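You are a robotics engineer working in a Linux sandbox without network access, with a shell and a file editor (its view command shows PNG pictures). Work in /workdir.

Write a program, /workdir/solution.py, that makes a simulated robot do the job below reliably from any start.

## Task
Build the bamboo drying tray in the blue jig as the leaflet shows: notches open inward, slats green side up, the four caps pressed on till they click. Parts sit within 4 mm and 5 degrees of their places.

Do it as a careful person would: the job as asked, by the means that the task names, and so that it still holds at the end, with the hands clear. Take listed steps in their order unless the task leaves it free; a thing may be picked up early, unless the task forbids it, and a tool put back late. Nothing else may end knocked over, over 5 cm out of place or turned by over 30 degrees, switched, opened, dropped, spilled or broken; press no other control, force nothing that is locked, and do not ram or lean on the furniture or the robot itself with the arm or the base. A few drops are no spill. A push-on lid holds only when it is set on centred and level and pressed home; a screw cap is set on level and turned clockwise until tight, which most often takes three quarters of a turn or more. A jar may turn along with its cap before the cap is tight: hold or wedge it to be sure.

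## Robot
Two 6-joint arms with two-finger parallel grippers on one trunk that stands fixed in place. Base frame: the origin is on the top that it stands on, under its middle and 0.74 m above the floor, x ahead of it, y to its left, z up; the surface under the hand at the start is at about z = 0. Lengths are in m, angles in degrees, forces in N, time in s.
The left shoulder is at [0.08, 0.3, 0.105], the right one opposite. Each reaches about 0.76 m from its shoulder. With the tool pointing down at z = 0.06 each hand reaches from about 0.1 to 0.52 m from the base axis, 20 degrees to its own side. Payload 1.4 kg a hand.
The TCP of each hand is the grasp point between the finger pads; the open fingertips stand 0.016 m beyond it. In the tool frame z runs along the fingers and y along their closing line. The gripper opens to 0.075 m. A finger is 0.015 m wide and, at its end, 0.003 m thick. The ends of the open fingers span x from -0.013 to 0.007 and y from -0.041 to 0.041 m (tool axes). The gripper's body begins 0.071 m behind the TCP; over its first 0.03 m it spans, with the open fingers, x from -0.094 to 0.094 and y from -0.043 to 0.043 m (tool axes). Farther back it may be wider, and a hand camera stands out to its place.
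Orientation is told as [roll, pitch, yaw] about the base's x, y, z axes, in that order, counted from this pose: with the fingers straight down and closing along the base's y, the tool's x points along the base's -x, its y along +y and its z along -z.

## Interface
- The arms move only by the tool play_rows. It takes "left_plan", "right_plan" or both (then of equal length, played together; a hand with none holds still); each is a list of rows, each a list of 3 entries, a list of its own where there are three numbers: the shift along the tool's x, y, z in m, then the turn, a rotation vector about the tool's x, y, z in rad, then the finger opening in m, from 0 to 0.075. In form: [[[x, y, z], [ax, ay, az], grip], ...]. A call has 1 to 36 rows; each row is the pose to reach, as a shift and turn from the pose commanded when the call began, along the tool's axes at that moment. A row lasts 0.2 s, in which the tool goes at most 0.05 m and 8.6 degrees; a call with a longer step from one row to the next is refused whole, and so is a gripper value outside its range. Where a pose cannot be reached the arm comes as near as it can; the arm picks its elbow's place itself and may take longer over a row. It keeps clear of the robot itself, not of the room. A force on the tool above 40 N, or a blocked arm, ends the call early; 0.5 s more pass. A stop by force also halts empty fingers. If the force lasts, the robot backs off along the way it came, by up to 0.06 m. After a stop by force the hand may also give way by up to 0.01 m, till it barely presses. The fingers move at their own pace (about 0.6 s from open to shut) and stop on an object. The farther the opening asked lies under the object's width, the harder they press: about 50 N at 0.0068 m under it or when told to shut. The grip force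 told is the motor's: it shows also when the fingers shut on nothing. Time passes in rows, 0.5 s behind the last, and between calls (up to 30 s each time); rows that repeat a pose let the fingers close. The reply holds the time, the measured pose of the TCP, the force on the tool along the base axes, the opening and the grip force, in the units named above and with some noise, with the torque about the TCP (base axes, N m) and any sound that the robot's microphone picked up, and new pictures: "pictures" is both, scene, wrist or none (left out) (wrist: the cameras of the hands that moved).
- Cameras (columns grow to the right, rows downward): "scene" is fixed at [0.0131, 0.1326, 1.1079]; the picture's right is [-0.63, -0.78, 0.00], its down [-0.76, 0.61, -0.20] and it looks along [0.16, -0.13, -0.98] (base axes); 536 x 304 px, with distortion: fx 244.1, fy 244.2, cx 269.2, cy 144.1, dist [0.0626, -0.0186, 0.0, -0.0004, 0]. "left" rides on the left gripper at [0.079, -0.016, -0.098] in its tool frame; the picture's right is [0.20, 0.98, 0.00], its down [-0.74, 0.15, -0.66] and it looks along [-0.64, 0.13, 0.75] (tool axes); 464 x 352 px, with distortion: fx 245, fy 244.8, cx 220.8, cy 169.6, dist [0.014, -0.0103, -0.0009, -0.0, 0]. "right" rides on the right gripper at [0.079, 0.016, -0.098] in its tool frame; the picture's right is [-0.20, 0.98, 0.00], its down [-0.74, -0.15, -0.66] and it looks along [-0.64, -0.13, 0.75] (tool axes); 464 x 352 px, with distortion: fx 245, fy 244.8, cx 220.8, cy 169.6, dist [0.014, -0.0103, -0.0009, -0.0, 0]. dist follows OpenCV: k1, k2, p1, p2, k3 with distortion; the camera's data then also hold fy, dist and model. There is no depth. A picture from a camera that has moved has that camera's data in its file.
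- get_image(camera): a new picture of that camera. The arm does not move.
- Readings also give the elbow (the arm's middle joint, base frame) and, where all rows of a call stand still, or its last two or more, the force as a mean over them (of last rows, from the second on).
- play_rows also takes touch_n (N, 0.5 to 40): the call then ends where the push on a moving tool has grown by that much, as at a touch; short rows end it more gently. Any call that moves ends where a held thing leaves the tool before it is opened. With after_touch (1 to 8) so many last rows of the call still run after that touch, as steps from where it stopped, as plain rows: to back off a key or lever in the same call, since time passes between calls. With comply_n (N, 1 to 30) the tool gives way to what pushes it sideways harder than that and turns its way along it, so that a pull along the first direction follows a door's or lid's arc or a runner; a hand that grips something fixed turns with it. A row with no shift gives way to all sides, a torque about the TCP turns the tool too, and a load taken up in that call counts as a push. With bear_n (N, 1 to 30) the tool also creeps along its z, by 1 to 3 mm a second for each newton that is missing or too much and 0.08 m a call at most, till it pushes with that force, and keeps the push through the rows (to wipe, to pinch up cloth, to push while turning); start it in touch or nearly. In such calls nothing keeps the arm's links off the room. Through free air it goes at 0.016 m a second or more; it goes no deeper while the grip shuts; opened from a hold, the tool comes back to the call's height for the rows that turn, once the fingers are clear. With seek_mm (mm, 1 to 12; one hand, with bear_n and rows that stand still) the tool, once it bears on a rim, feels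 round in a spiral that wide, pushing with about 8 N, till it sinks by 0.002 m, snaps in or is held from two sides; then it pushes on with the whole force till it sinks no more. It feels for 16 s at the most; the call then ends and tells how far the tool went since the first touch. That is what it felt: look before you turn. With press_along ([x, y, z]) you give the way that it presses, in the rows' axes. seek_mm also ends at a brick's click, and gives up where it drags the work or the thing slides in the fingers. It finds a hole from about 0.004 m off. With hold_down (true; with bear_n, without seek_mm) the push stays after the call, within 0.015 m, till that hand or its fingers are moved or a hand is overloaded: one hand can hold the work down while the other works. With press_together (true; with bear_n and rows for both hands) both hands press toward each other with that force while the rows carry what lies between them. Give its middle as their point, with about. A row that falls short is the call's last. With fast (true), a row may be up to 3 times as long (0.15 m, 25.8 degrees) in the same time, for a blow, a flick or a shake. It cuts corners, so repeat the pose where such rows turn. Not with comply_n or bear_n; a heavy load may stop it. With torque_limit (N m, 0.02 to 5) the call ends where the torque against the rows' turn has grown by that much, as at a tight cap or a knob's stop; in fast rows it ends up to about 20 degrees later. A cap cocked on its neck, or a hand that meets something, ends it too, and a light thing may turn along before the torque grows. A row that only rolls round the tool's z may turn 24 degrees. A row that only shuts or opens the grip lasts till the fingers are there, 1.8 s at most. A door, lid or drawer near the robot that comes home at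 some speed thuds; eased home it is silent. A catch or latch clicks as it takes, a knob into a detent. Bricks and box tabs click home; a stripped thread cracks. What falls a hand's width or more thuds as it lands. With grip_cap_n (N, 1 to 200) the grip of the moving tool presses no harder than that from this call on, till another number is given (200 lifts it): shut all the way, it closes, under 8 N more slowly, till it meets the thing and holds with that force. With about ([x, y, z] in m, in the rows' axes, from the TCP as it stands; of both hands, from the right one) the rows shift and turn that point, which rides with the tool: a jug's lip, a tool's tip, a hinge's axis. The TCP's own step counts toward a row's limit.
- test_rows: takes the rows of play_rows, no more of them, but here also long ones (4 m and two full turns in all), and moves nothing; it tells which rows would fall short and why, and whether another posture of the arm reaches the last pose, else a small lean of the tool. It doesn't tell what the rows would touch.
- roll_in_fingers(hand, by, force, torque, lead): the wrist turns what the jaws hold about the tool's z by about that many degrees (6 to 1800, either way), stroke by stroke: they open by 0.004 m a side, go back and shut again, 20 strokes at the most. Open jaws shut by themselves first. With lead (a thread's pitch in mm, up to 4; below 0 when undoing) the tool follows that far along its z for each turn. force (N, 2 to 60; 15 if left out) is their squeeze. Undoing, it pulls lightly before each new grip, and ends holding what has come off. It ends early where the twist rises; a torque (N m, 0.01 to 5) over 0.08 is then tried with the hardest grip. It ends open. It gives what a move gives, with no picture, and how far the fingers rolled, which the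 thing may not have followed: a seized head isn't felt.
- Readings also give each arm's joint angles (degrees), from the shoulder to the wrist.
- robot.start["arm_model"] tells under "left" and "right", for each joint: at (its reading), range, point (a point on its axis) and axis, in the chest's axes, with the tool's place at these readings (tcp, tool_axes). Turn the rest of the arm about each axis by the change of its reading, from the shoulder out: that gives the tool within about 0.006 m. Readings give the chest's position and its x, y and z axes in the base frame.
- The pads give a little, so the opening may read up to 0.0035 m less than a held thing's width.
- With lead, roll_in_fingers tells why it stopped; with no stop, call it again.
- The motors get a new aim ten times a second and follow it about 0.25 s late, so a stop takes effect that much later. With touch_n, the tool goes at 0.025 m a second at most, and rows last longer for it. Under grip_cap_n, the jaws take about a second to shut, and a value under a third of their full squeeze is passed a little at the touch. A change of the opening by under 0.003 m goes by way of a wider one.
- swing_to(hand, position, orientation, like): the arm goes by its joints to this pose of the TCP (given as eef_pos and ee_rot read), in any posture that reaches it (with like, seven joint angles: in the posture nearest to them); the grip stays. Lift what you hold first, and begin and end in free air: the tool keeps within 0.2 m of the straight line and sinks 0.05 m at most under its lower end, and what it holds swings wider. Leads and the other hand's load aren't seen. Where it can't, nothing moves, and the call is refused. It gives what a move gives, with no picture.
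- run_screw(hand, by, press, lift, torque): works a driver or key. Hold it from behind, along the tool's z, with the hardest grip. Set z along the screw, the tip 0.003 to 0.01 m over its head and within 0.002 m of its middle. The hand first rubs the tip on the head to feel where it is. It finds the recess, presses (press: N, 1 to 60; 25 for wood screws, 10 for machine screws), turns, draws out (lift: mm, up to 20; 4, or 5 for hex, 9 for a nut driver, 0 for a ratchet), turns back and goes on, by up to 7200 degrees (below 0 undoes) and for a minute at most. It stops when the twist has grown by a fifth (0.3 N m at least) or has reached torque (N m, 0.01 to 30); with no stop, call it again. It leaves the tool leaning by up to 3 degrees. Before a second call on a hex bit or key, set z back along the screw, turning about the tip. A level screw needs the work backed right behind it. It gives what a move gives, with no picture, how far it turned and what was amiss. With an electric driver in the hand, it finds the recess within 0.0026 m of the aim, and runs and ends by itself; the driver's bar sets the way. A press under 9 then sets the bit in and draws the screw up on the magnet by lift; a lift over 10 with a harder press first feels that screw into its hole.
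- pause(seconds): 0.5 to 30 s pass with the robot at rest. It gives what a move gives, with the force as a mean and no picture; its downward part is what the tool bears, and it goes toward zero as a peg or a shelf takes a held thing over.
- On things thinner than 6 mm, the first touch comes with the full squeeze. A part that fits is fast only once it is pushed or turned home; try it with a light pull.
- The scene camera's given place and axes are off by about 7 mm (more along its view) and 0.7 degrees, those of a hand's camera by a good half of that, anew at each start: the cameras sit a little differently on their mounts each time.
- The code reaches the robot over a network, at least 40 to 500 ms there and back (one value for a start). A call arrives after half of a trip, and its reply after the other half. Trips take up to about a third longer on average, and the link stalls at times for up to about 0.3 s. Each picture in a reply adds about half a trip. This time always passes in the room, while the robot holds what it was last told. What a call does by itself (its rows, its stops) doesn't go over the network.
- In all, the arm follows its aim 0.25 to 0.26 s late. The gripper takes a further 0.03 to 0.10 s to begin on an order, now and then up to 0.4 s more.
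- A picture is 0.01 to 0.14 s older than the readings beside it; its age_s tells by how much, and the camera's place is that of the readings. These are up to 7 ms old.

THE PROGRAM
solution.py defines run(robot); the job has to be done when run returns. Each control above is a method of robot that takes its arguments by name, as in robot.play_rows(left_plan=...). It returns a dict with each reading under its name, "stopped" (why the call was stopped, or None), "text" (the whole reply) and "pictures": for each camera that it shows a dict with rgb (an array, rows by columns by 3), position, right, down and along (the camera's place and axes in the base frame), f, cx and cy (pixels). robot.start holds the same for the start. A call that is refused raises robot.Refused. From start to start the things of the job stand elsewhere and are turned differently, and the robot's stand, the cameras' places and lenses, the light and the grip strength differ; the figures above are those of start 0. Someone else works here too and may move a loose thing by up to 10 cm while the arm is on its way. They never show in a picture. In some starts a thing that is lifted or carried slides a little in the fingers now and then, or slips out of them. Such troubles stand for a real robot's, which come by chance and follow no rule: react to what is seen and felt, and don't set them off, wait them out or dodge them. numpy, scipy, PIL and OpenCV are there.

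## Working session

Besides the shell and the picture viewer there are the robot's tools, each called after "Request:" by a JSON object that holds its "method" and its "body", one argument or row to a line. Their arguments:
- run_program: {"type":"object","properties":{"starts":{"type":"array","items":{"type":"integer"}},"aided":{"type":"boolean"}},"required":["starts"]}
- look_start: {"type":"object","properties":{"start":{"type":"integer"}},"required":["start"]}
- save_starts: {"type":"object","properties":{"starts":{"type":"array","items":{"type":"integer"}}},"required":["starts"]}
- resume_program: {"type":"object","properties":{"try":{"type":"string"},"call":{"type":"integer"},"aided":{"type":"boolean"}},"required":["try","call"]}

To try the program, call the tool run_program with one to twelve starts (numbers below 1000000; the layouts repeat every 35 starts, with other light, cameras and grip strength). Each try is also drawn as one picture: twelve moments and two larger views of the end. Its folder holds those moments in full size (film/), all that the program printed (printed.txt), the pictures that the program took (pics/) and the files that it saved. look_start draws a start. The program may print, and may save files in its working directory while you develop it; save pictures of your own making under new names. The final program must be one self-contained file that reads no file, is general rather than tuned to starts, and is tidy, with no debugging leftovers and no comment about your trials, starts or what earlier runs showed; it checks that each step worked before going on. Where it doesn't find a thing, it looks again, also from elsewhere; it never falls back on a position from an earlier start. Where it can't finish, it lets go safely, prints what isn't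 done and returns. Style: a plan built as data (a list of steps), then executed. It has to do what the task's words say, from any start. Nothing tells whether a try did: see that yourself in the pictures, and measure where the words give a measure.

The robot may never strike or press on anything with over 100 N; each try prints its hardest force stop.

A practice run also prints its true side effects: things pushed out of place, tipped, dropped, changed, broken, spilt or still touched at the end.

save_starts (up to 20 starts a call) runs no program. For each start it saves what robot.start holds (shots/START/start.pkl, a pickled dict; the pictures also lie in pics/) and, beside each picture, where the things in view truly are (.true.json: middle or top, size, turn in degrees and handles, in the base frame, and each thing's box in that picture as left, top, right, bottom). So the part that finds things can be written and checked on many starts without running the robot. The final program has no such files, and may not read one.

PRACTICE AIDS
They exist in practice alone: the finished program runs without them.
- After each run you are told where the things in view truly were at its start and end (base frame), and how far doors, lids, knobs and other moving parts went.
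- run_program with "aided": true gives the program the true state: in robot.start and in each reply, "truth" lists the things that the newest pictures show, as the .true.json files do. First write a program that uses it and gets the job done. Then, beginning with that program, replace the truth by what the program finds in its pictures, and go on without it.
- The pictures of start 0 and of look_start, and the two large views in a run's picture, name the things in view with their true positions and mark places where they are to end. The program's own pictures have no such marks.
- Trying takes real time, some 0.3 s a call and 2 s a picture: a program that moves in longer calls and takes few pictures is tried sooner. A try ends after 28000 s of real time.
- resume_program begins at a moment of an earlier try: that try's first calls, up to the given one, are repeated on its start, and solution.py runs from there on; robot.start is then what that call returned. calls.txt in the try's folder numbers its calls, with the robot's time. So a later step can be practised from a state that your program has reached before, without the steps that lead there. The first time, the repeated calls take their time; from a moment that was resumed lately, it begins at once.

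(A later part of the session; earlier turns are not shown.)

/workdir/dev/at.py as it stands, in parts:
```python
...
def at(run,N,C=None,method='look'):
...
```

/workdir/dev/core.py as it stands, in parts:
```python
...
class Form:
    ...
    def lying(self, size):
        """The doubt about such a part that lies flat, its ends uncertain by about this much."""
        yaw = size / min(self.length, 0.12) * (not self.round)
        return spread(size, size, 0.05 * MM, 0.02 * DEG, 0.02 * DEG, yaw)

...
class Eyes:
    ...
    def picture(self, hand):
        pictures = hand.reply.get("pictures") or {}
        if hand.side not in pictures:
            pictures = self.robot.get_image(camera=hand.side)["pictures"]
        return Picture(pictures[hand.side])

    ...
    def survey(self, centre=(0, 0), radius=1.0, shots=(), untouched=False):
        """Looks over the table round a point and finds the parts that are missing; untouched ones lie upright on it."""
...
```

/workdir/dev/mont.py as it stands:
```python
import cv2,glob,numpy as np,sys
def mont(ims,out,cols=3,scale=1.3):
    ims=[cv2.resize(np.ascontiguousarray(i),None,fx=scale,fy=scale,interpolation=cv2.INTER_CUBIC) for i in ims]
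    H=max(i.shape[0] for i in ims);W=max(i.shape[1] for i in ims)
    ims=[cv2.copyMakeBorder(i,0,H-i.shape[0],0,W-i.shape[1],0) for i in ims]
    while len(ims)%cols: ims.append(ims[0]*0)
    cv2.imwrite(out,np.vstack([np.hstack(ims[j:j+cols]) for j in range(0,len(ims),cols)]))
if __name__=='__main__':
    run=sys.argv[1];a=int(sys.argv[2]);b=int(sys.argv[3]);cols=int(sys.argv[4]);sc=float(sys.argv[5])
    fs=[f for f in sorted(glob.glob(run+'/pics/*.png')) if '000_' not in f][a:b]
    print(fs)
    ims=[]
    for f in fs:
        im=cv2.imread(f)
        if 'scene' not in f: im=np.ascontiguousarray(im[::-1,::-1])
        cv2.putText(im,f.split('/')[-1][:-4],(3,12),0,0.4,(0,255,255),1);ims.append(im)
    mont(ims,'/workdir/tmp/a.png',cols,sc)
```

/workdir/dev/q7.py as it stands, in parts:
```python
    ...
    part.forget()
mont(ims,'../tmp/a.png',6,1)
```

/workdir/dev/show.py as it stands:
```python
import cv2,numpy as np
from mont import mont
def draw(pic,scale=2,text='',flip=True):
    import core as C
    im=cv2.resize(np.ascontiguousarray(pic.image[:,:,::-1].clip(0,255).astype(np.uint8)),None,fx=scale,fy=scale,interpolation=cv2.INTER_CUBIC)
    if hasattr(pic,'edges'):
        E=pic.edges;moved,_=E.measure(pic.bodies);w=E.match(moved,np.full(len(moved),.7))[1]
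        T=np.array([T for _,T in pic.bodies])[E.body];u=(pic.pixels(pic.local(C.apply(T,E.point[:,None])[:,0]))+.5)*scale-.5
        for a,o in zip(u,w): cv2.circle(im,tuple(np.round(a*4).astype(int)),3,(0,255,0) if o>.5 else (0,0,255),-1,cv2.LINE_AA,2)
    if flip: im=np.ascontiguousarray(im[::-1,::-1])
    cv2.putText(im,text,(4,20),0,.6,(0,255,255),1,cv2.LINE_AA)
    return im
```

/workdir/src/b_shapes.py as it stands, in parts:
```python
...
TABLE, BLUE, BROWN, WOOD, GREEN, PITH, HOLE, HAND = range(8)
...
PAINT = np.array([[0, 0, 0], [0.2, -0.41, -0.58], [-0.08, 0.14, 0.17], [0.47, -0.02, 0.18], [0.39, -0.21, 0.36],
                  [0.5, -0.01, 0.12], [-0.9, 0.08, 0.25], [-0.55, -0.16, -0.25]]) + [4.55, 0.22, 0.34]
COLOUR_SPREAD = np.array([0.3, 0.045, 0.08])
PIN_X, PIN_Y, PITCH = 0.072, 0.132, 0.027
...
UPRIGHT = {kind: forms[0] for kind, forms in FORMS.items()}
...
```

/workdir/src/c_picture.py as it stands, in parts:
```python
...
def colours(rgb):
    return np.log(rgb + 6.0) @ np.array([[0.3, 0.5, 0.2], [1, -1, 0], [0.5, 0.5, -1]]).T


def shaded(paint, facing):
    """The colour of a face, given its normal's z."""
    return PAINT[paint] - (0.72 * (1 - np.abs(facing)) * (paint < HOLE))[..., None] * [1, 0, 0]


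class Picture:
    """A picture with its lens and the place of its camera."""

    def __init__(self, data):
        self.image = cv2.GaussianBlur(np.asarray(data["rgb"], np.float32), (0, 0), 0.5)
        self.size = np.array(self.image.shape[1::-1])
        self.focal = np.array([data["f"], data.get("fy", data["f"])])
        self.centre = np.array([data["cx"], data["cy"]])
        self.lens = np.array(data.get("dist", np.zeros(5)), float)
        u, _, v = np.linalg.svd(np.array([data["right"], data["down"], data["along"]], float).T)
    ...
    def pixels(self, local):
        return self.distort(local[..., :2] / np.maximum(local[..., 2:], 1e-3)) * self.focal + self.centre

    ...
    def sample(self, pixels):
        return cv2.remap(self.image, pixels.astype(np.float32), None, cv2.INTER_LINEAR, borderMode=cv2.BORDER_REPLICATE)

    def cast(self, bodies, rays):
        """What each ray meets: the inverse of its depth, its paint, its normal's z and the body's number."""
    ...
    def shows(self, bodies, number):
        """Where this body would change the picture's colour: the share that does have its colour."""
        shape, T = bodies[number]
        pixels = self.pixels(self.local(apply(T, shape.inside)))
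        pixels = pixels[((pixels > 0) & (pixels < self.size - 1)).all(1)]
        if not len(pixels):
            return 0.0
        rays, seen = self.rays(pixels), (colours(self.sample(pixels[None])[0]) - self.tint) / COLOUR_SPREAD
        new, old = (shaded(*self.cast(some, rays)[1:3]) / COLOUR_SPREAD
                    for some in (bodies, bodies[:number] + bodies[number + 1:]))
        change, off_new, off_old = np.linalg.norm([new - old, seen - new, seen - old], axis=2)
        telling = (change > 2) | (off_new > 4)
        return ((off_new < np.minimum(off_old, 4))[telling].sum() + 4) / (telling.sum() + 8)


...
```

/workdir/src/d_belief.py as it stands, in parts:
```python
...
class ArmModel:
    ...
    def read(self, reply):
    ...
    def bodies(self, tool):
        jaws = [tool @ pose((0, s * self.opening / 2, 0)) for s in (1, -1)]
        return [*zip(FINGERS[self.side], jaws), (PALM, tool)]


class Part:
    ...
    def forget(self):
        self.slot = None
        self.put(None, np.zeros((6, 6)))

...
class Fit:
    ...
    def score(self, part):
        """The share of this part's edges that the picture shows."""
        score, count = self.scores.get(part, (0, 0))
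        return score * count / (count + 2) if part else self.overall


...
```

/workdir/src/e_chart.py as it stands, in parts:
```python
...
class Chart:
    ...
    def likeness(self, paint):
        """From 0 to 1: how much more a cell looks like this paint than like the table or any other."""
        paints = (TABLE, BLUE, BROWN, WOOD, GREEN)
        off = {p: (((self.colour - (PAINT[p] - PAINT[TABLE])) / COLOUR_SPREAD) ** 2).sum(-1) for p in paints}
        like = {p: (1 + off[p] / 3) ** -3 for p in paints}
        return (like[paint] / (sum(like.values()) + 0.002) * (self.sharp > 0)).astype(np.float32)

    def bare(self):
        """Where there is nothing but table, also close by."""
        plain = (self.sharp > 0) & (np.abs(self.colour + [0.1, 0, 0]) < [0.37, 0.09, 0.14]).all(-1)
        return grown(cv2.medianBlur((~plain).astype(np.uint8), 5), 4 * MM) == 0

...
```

```bash
cd /workdir && python3 - <<'E'
def sub(fn,old,new,count=1):
    s=open(fn).read();assert old in s,(fn,old);open(fn,'w').write(s.replace(old,new,count))
sub('src/b_shapes.py',"COLOUR_SPREAD = np.array([0.3, 0.045, 0.08])","COLOUR_SPREAD, GLARE = np.array([0.3, 0.045, 0.08]), np.array([0.2, -0.08, -0.14])")
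c='src/c_picture.py'
sub(c,'''class Picture:
''','''def unlike(seen, expected, glare=0.0):
    """How far colours are from the expected ones, against their usual spread, if so much glare may wash them out."""
    off, way = (seen - expected) / COLOUR_SPREAD, GLARE / COLOUR_SPREAD
    return np.linalg.norm(off - np.clip(off @ way / (way @ way), 0, glare)[..., None] * way, axis=-1)


class Picture:
''')
sub(c,'''(colours(self.sample(pixels[None])[0]) - self.tint) / COLOUR_SPREAD
        new, old = (shaded(*self.cast(some, rays)[1:3]) / COLOUR_SPREAD
                    for some in (bodies, bodies[:number] + bodies[number + 1:]))
        change, off_new, off_old = np.linalg.norm([new - old, seen - new, seen - old], axis=2)
        telling = (change > 2) | (off_new > 4)
''','''colours(self.sample(pixels[None])[0]) - self.tint
        new, old = (shaded(*self.cast(some, rays)[1:3]) for some in (bodies, bodies[:number] + bodies[number + 1:]))
        off_new, off_old = unlike(seen, new, 1.0), unlike(seen, old)
        telling = (unlike(new, old) > 2) | (off_new > 4)
''')
e='src/e_chart.py'
sub(e,'''        paints = (TABLE, BLUE, BROWN, WOOD, GREEN)
        off = {p: (((self.colour - (PAINT[p] - PAINT[TABLE])) / COLOUR_SPREAD) ** 2).sum(-1) for p in paints}
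        like = {p: (1 + off[p] / 3) ** -3 for p in paints}
''','''        like = {p: (1 + unlike(self.colour, PAINT[p] - PAINT[TABLE], 0.6 * (p != TABLE)) ** 2 / 3) ** -3
                for p in (TABLE, BLUE, BROWN, WOOD, GREEN)}
''')
E
python3 dev/make.py; cd dev; cat > q9.py <<'E'
from replay import *
import pickle,time,core as N,cProfile,pstats
def load(run):
    class U(pickle.Unpickler):
        def persistent_load(s,i): return None
    return U(open(f'../tmp/sn_{run}.pkl','rb')).load()
for run in sys.argv[1:]:
    e,shots=load(run)
    for p in e.belief.stock[1:]: p.forget();p.form=N.UPRIGHT[p.kind]
    e.tour=lambda *a,**k:shots;out=[];N.log=lambda *w:out.append(w)
    pr=cProfile.Profile();pr.enable()
    t=time.time();ch=e.survey(untouched=True);pr.disable();print(run,'cpu',round(time.time()-t),'missing',[p.kind for p in e.belief.stock if p.anchor is None],'bare',e.bare.mean().round(2))
    print(' found',[f'{a[1][:2]}{a[3]}' for a,b_ in zip(out,out[1:]+[('',)]) if 'FOUND' in b_[0]])
    print(' rest ',[f'{a[1][:2]}{a[3]}' for a,b_ in zip(out,out[1:]+[('',)]) if 'FOUND' not in b_[0] and 'trial' in a[0]])
if 'start2' in run[-6:]: pstats.Stats(pr).sort_stats('tottime').print_stats(14)
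E
python3 q9.py 012_start7 012_start2 > ../tmp/o1.txt 2>&1 & python3 q9.py 012_start11 012_start20; wait; cat ../tmp/o1.txt | cut -c1-250; grep -n -A3 "the rail at" ../runs/012_start7/log.txt | cut -c1-150
```

```text
012_start11 cpu 55 missing [] bare 0.38
 found ['sl0.92', 'sl0.91', 'sl0.9', 'ba0.89', 'sl0.89', 'sl0.87', 'sl0.86', 'sl0.85', 'st0.84', 'sl0.83', 'ra0.8', 'ba0.77', 'ra0.77', 'st0.77', 'sl0.76', 'ca0.77', 'ca0.75', 'ca0.71', 'ca0.71']
 rest  ['ra0.68', 'ra0.64', 'ba0.59', 'ba0.55', 'st0.45', 'st0.38']
012_start20 cpu 44 missing [] bare 0.41
 found ['sl0.93', 'sl0.91', 'sl0.9', 'sl0.89', 'sl0.89', 'sl0.88', 'ba0.88', 'sl0.86', 'st0.84', 'ba0.84', 'sl0.83', 'sl0.81', 'ra0.75', 'st0.71', 'ra0.71', 'ca0.76', 'ca0.76', 'ca0.74', 'ca0.69']
 rest  ['ra0.61', 'ra0.56', 'ba0.56', 'ba0.56', 'st0.54', 'st0.36']
012_start7 cpu 56 missing [] bare 0.44
 found ['sl0.89', 'sl0.88', 'ba0.87', 'sl0.86', 'sl0.85', 'sl0.84', 'sl0.84', 'sl0.83', 'ba0.81', 'sl0.81', 'st0.79', 'sl0.78', 'st0.7', 'ra0.62', 'ra0.49', 'ca0.73', 'ca0.73', 'ca0.71', 'ca0.64']
 rest  ['ba0.55', 'ra0.54', 'ba0.49', 'ra0.47', 'st0.38', 'st0.37']
012_start2 cpu 44 missing [] bare 0.4
 found ['sl0.92', 'sl0.9', 'sl0.89', 'sl0.87', 'sl0.87', 'ba0.86', 'sl0.86', 'ba0.85', 'sl0.85', 'sl0.82', 'sl0.8', 'st0.73', 'ra0.65', 'ra0.64', 'st0.6', 'ca0.74', 'ca0.7', 'ca0.68', 'ca0.6']
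 rest  ['ra0.54', 'ra0.53', 'ba0.48', 'st0.44', 'st0.38', 'ba0.34', 'ca0.28']
         4385819 function calls (3997442 primitive calls) in 43.684 seconds

   Ordered by: internal time
   List reduced from 344 to 14 due to restriction <14>

   ncalls  tottime  percall  cumtime  percall filename:lineno(function)
   146107    5.546    0.000    5.546    0.000 {method 'reduce' of 'numpy.ufunc' objects}
     1248    4.669    0.004    4.669    0.004 {blur}
      903    4.382    0.005    4.382    0.005 {warpAffine}
      301    2.684    0.009   13.844    0.046 /workdir/dev/core.py:840(fill_score)
      460    1.797    0.004    2.847    0.006 /workdir/dev/core.py:346(cast)
      171    1.538    0.009    3.465    0.020 /workdir/dev/core.py:437(search)
     5734    1.197    0.000    1.199    0.000 /workdir/dev/core.py:324(distort)
       22    1.138    0.052    5.233    0.238 /workdir/dev/core.py:776(add)
      110    1.133    0.010   16.671    0.152 /workdir/dev/core.py:671(fit)
        5    0.952    0.190   20.353    4.071 /workdir/dev/core.py:813(find)
      286    0.673    0.002    1.018    0.004 /workdir/dev/core.py:305(unlike)
      682    0.582    0.001    2.250    0.003 /workdir/dev/core.py:739(sharpness)


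104:  61    321   403| the rail at x = +0.072, y = +0.000 of the jig: right cost 0.6 tilt 20 at -0.075 swing 0 opening 0.035 final True from [ 0.045 -
105-  62    330   412|    look 0.73 [0.65, 0.65] 532
106-  63    335   416|    settle [-0.04 -0.2  -0.08 -0.23 -0.1  -0.02] [ 1.3 -0.8  1.4]
107-  63    335   417|    look 0.74 [0.68, 0.68] 547
--
154:  82    414   536| the rail at x = -0.072, y = +0.000 of the jig: right cost 3.8 tilt 0 at 0.020 swing 0 opening 0.035 final False from [-0.024 -0
155-  83    421   543|    look 0.76 [0.71] 502
156-  84    426   549|    settle [ 0.   -0.2  -0.28 -0.1   0.39 -0.17] [2.2 0.9 1.2]
157-  84    426   550|    look 0.75 [0.64, 0.64] 526
--
171:  92    459   608| the rail at x = -0.072, y = +0.000 of the jig: left cost 0.4 tilt 20 at -0.075 swing 0 opening 0.035 final True from [ 0.162  0
172-  94    474   624|    look 0.74 [0.7] 469
173-  95    479   630|    settle [ 0.01 -0.09 -0.4   0.3   0.04  0.13] [ 0.8 -0.7  2.7]
174-  95    479   631|    look 0.73 [0.69, 0.7] 473
```

```bash
cd /workdir/dev; cat > q10.py <<'E'
from at import *
from show import *
ims=[]
for run,ns in (('012_start7',(62,63,83,84,94,95)),):
  for n in ns:
    C,job,(a,k)=at(run,n);hand,part=a[:2];e=job.eyes;pic=e.picture(hand);T=part.pose;out=[]
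    for way in (np.eye(4),C.HALF_TURN):
        part.put(T@way,C.lying('rail',2e-3));fit=e.belief.fit(hand.arm,pic);out.append(round(fit.score(part),2))
        if n in(63,84): ims.append(draw(pic,2,f'{n} {out[-1]}'))
    print(run,n,out)
mont(ims,'../tmp/a.png',2,1)
E
python3 q10.py
```

```text
012_start7 62 [np.float64(0.66), np.float64(0.56)]
012_start7 63 [np.float64(0.68), np.float64(0.58)]
012_start7 83 [np.float64(0.71), np.float64(0.6)]
012_start7 84 [np.float64(0.64), np.float64(0.53)]
012_start7 94 [np.float64(0.69), np.float64(0.57)]
012_start7 95 [np.float64(0.7), np.float64(0.57)]
```

View /workdir/tmp/a.png

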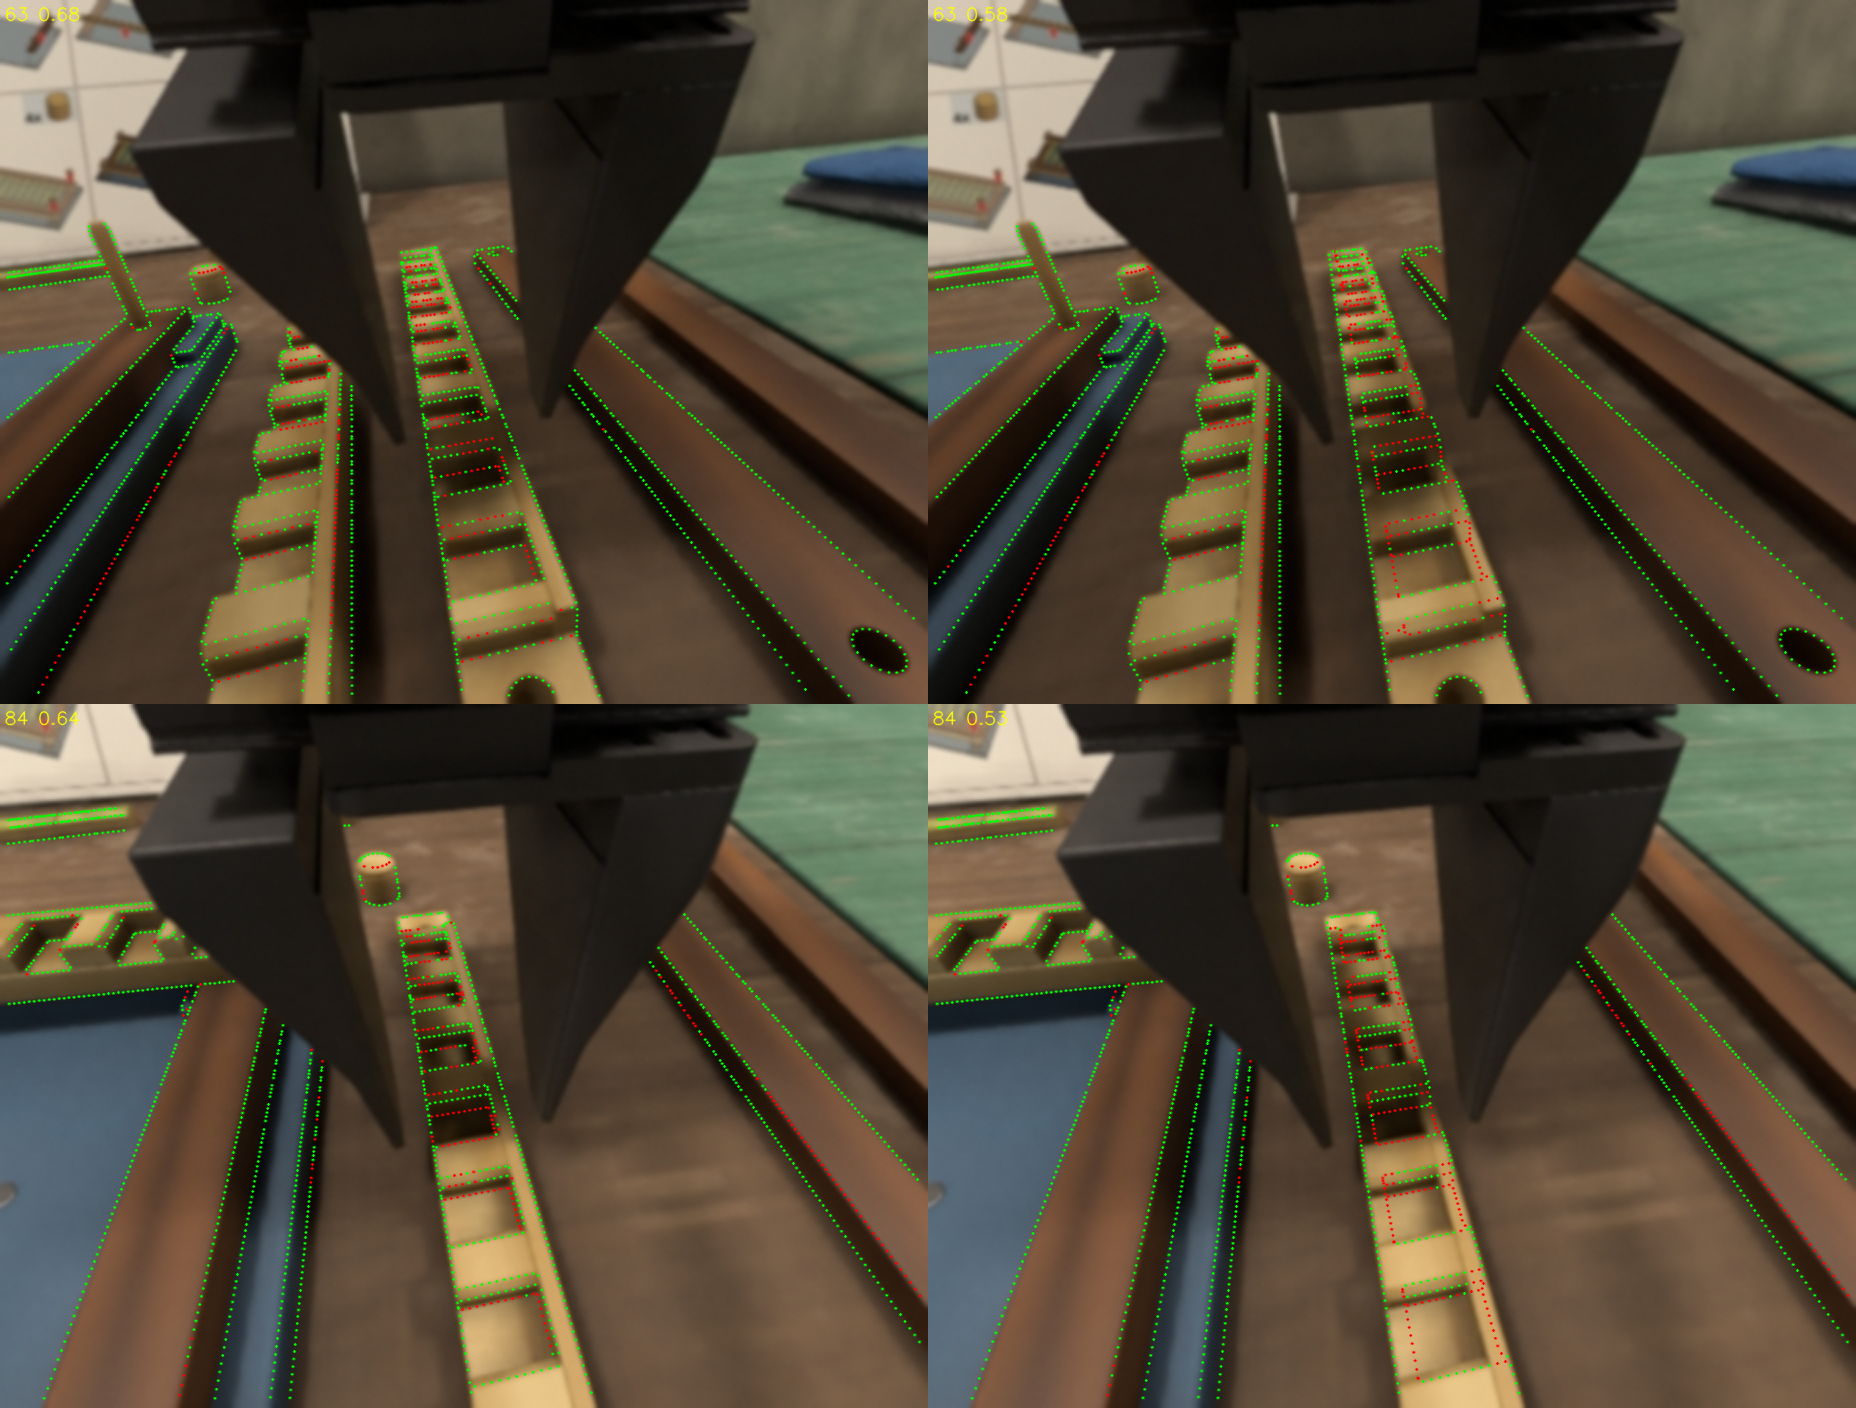

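```bash
cd /workdir && ls -la . src dev && wc -l src/*.py && cat dev/cfg.json 2>/dev/null
```

```text
.:
total 48
drwxr-xr-x 10 agent agent 4096 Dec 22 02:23 .
drwxr-xr-x 22 root  root  4096 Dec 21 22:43 ..
drwx------  3 agent agent 4096 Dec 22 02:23 .config
drwxr-xr-x  3 agent agent 4096 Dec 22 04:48 dev
drwxr-xr-x  2 agent agent 4096 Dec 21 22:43 pics
drwxr-xr-x 23 agent agent 4096 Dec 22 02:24 runs
drwxr-xr-x 37 agent agent 4096 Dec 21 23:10 shots
-rw-r--r--  1 agent agent  145 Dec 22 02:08 solution.py
drwxr-xr-x  2 agent agent 4096 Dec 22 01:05 src
drwxr-xr-x  3 agent agent 4096 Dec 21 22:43 start0
drwxr-xr-x  4 agent agent 4096 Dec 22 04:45 tmp

dev:
total 651528
drwxr-xr-x  3 agent agent      4096 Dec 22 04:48 .
drwxr-xr-x 10 agent agent      4096 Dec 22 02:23 ..
drwxr-xr-x  2 agent agent      4096 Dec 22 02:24 __pycache__
-rw-r--r--  1 agent agent      2302 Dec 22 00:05 aik.py
-rw-r--r--  1 agent agent      2123 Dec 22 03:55 at.py
-rw-r--r--  1 agent agent      1358 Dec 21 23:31 cal1.py
-rw-r--r--  1 agent agent      3017 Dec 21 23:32 cal2.py
-rw-r--r--  1 agent agent      2675 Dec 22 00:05 cal3.py
-rw-r--r--  1 agent agent      5019 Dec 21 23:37 cal4.py
-rw-r--r--  1 agent agent      1447 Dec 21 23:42 cal5.py
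-rw-r--r--  1 agent agent      1985 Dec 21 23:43 cal6.py
-rw-r--r--  1 agent agent 666819160 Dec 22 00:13 cal7.pkl
-rw-r--r--  1 agent agent       268 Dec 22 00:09 cal7.py
-rw-r--r--  1 agent agent    103636 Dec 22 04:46 core.py
-rw-r--r--  1 agent agent      1996 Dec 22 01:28 exp1.py
-rw-r--r--  1 agent agent      5381 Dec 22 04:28 fake.py
-rw-r--r--  1 agent agent       930 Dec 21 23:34 finger.pkl
-rw-r--r--  1 agent agent       578 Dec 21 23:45 fr.py
-rw-r--r--  1 agent agent       602 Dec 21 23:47 fr2.py
-rw-r--r--  1 agent agent      2117 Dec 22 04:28 harness.py
-rw-r--r--  1 agent agent      2735 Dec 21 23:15 kin.py
-rw-r--r--  1 agent agent       233 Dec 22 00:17 make.py
-rw-r--r--  1 agent agent       934 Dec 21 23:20 mont.py
-rw-r--r--  1 agent agent      1105 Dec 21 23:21 ov0.py
-rw-r--r--  1 agent agent       484 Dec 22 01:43 p1.py
-rw-r--r--  1 agent agent      1064 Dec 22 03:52 pics.py
-rw-r--r--  1 agent agent       966 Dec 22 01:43 plot.py
-rw-r--r--  1 agent agent       796 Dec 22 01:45 q1.py
-rw-r--r--  1 agent agent       471 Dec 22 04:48 q10.py
-rw-r--r--  1 agent agent       410 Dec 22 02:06 q2.py
-rw-r--r--  1 agent agent      1169 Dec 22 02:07 q3.py
-rw-r--r--  1 agent agent       835 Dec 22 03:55 q4.py
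-rw-r--r--  1 agent agent       733 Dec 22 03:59 q5.py
-rw-r--r--  1 agent agent       487 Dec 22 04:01 q6.py
-rw-r--r--  1 agent agent      1441 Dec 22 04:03 q7.py
-rw-r--r--  1 agent agent      2223 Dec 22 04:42 q8.py
-rw-r--r--  1 agent agent       927 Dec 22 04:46 q9.py
-rw-r--r--  1 agent agent       929 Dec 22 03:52 raw.py
-rw-r--r--  1 agent agent       723 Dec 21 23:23 rect.py
-rw-r--r--  1 agent agent       631 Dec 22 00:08 rect2.py
-rw-r--r--  1 agent agent       829 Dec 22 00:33 replay.py
-rw-r--r--  1 agent agent       905 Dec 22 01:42 rm.py
-rw-r--r--  1 agent agent      3607 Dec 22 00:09 shapes.py
-rw-r--r--  1 agent agent       755 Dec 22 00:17 show.py
-rw-r--r--  1 agent agent      1467 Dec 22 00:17 t1.py
-rw-r--r--  1 agent agent      1045 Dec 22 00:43 t2.py
-rw-r--r--  1 agent agent       832 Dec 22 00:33 t3.py
-rw-r--r--  1 agent agent      2699 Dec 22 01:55 t4.py
-rw-r--r--  1 agent agent       411 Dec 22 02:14 t5.py
-rw-r--r--  1 agent agent       496 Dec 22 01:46 v1.py
-rw-r--r--  1 agent agent       622 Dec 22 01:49 v2.py
-rw-r--r--  1 agent agent      1078 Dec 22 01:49 v3.py
-rw-r--r--  1 agent agent      1376 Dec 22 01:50 v4.py
-rw-r--r--  1 agent agent      9253 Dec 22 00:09 vis.py
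-rw-r--r--  1 agent agent       145 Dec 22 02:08 wrap.py

src:
total 128
drwxr-xr-x  2 agent agent  4096 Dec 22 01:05 .
drwxr-xr-x 10 agent agent  4096 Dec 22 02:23 ..
-rw-r--r--  1 agent agent  5912 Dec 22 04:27 a_geometry.py
-rw-r--r--  1 agent agent  8212 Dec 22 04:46 b_shapes.py
-rw-r--r--  1 agent agent 11040 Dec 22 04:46 c_picture.py
-rw-r--r--  1 agent agent 10459 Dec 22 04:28 d_belief.py
-rw-r--r--  1 agent agent  7780 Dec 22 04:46 e_chart.py
-rw-r--r--  1 agent agent 17531 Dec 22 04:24 f_room.py
-rw-r--r--  1 agent agent  7687 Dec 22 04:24 g_hand.py
-rw-r--r--  1 agent agent 14403 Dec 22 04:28 h_eyes.py
-rw-r--r--  1 agent agent 20612 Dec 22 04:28 i_job.py
   142 src/a_geometry.py
   151 src/b_shapes.py
   188 src/c_picture.py
   235 src/d_belief.py
   136 src/e_chart.py
   305 src/f_room.py
   156 src/g_hand.py
   265 src/h_eyes.py
   415 src/i_job.py
  1993 total
```

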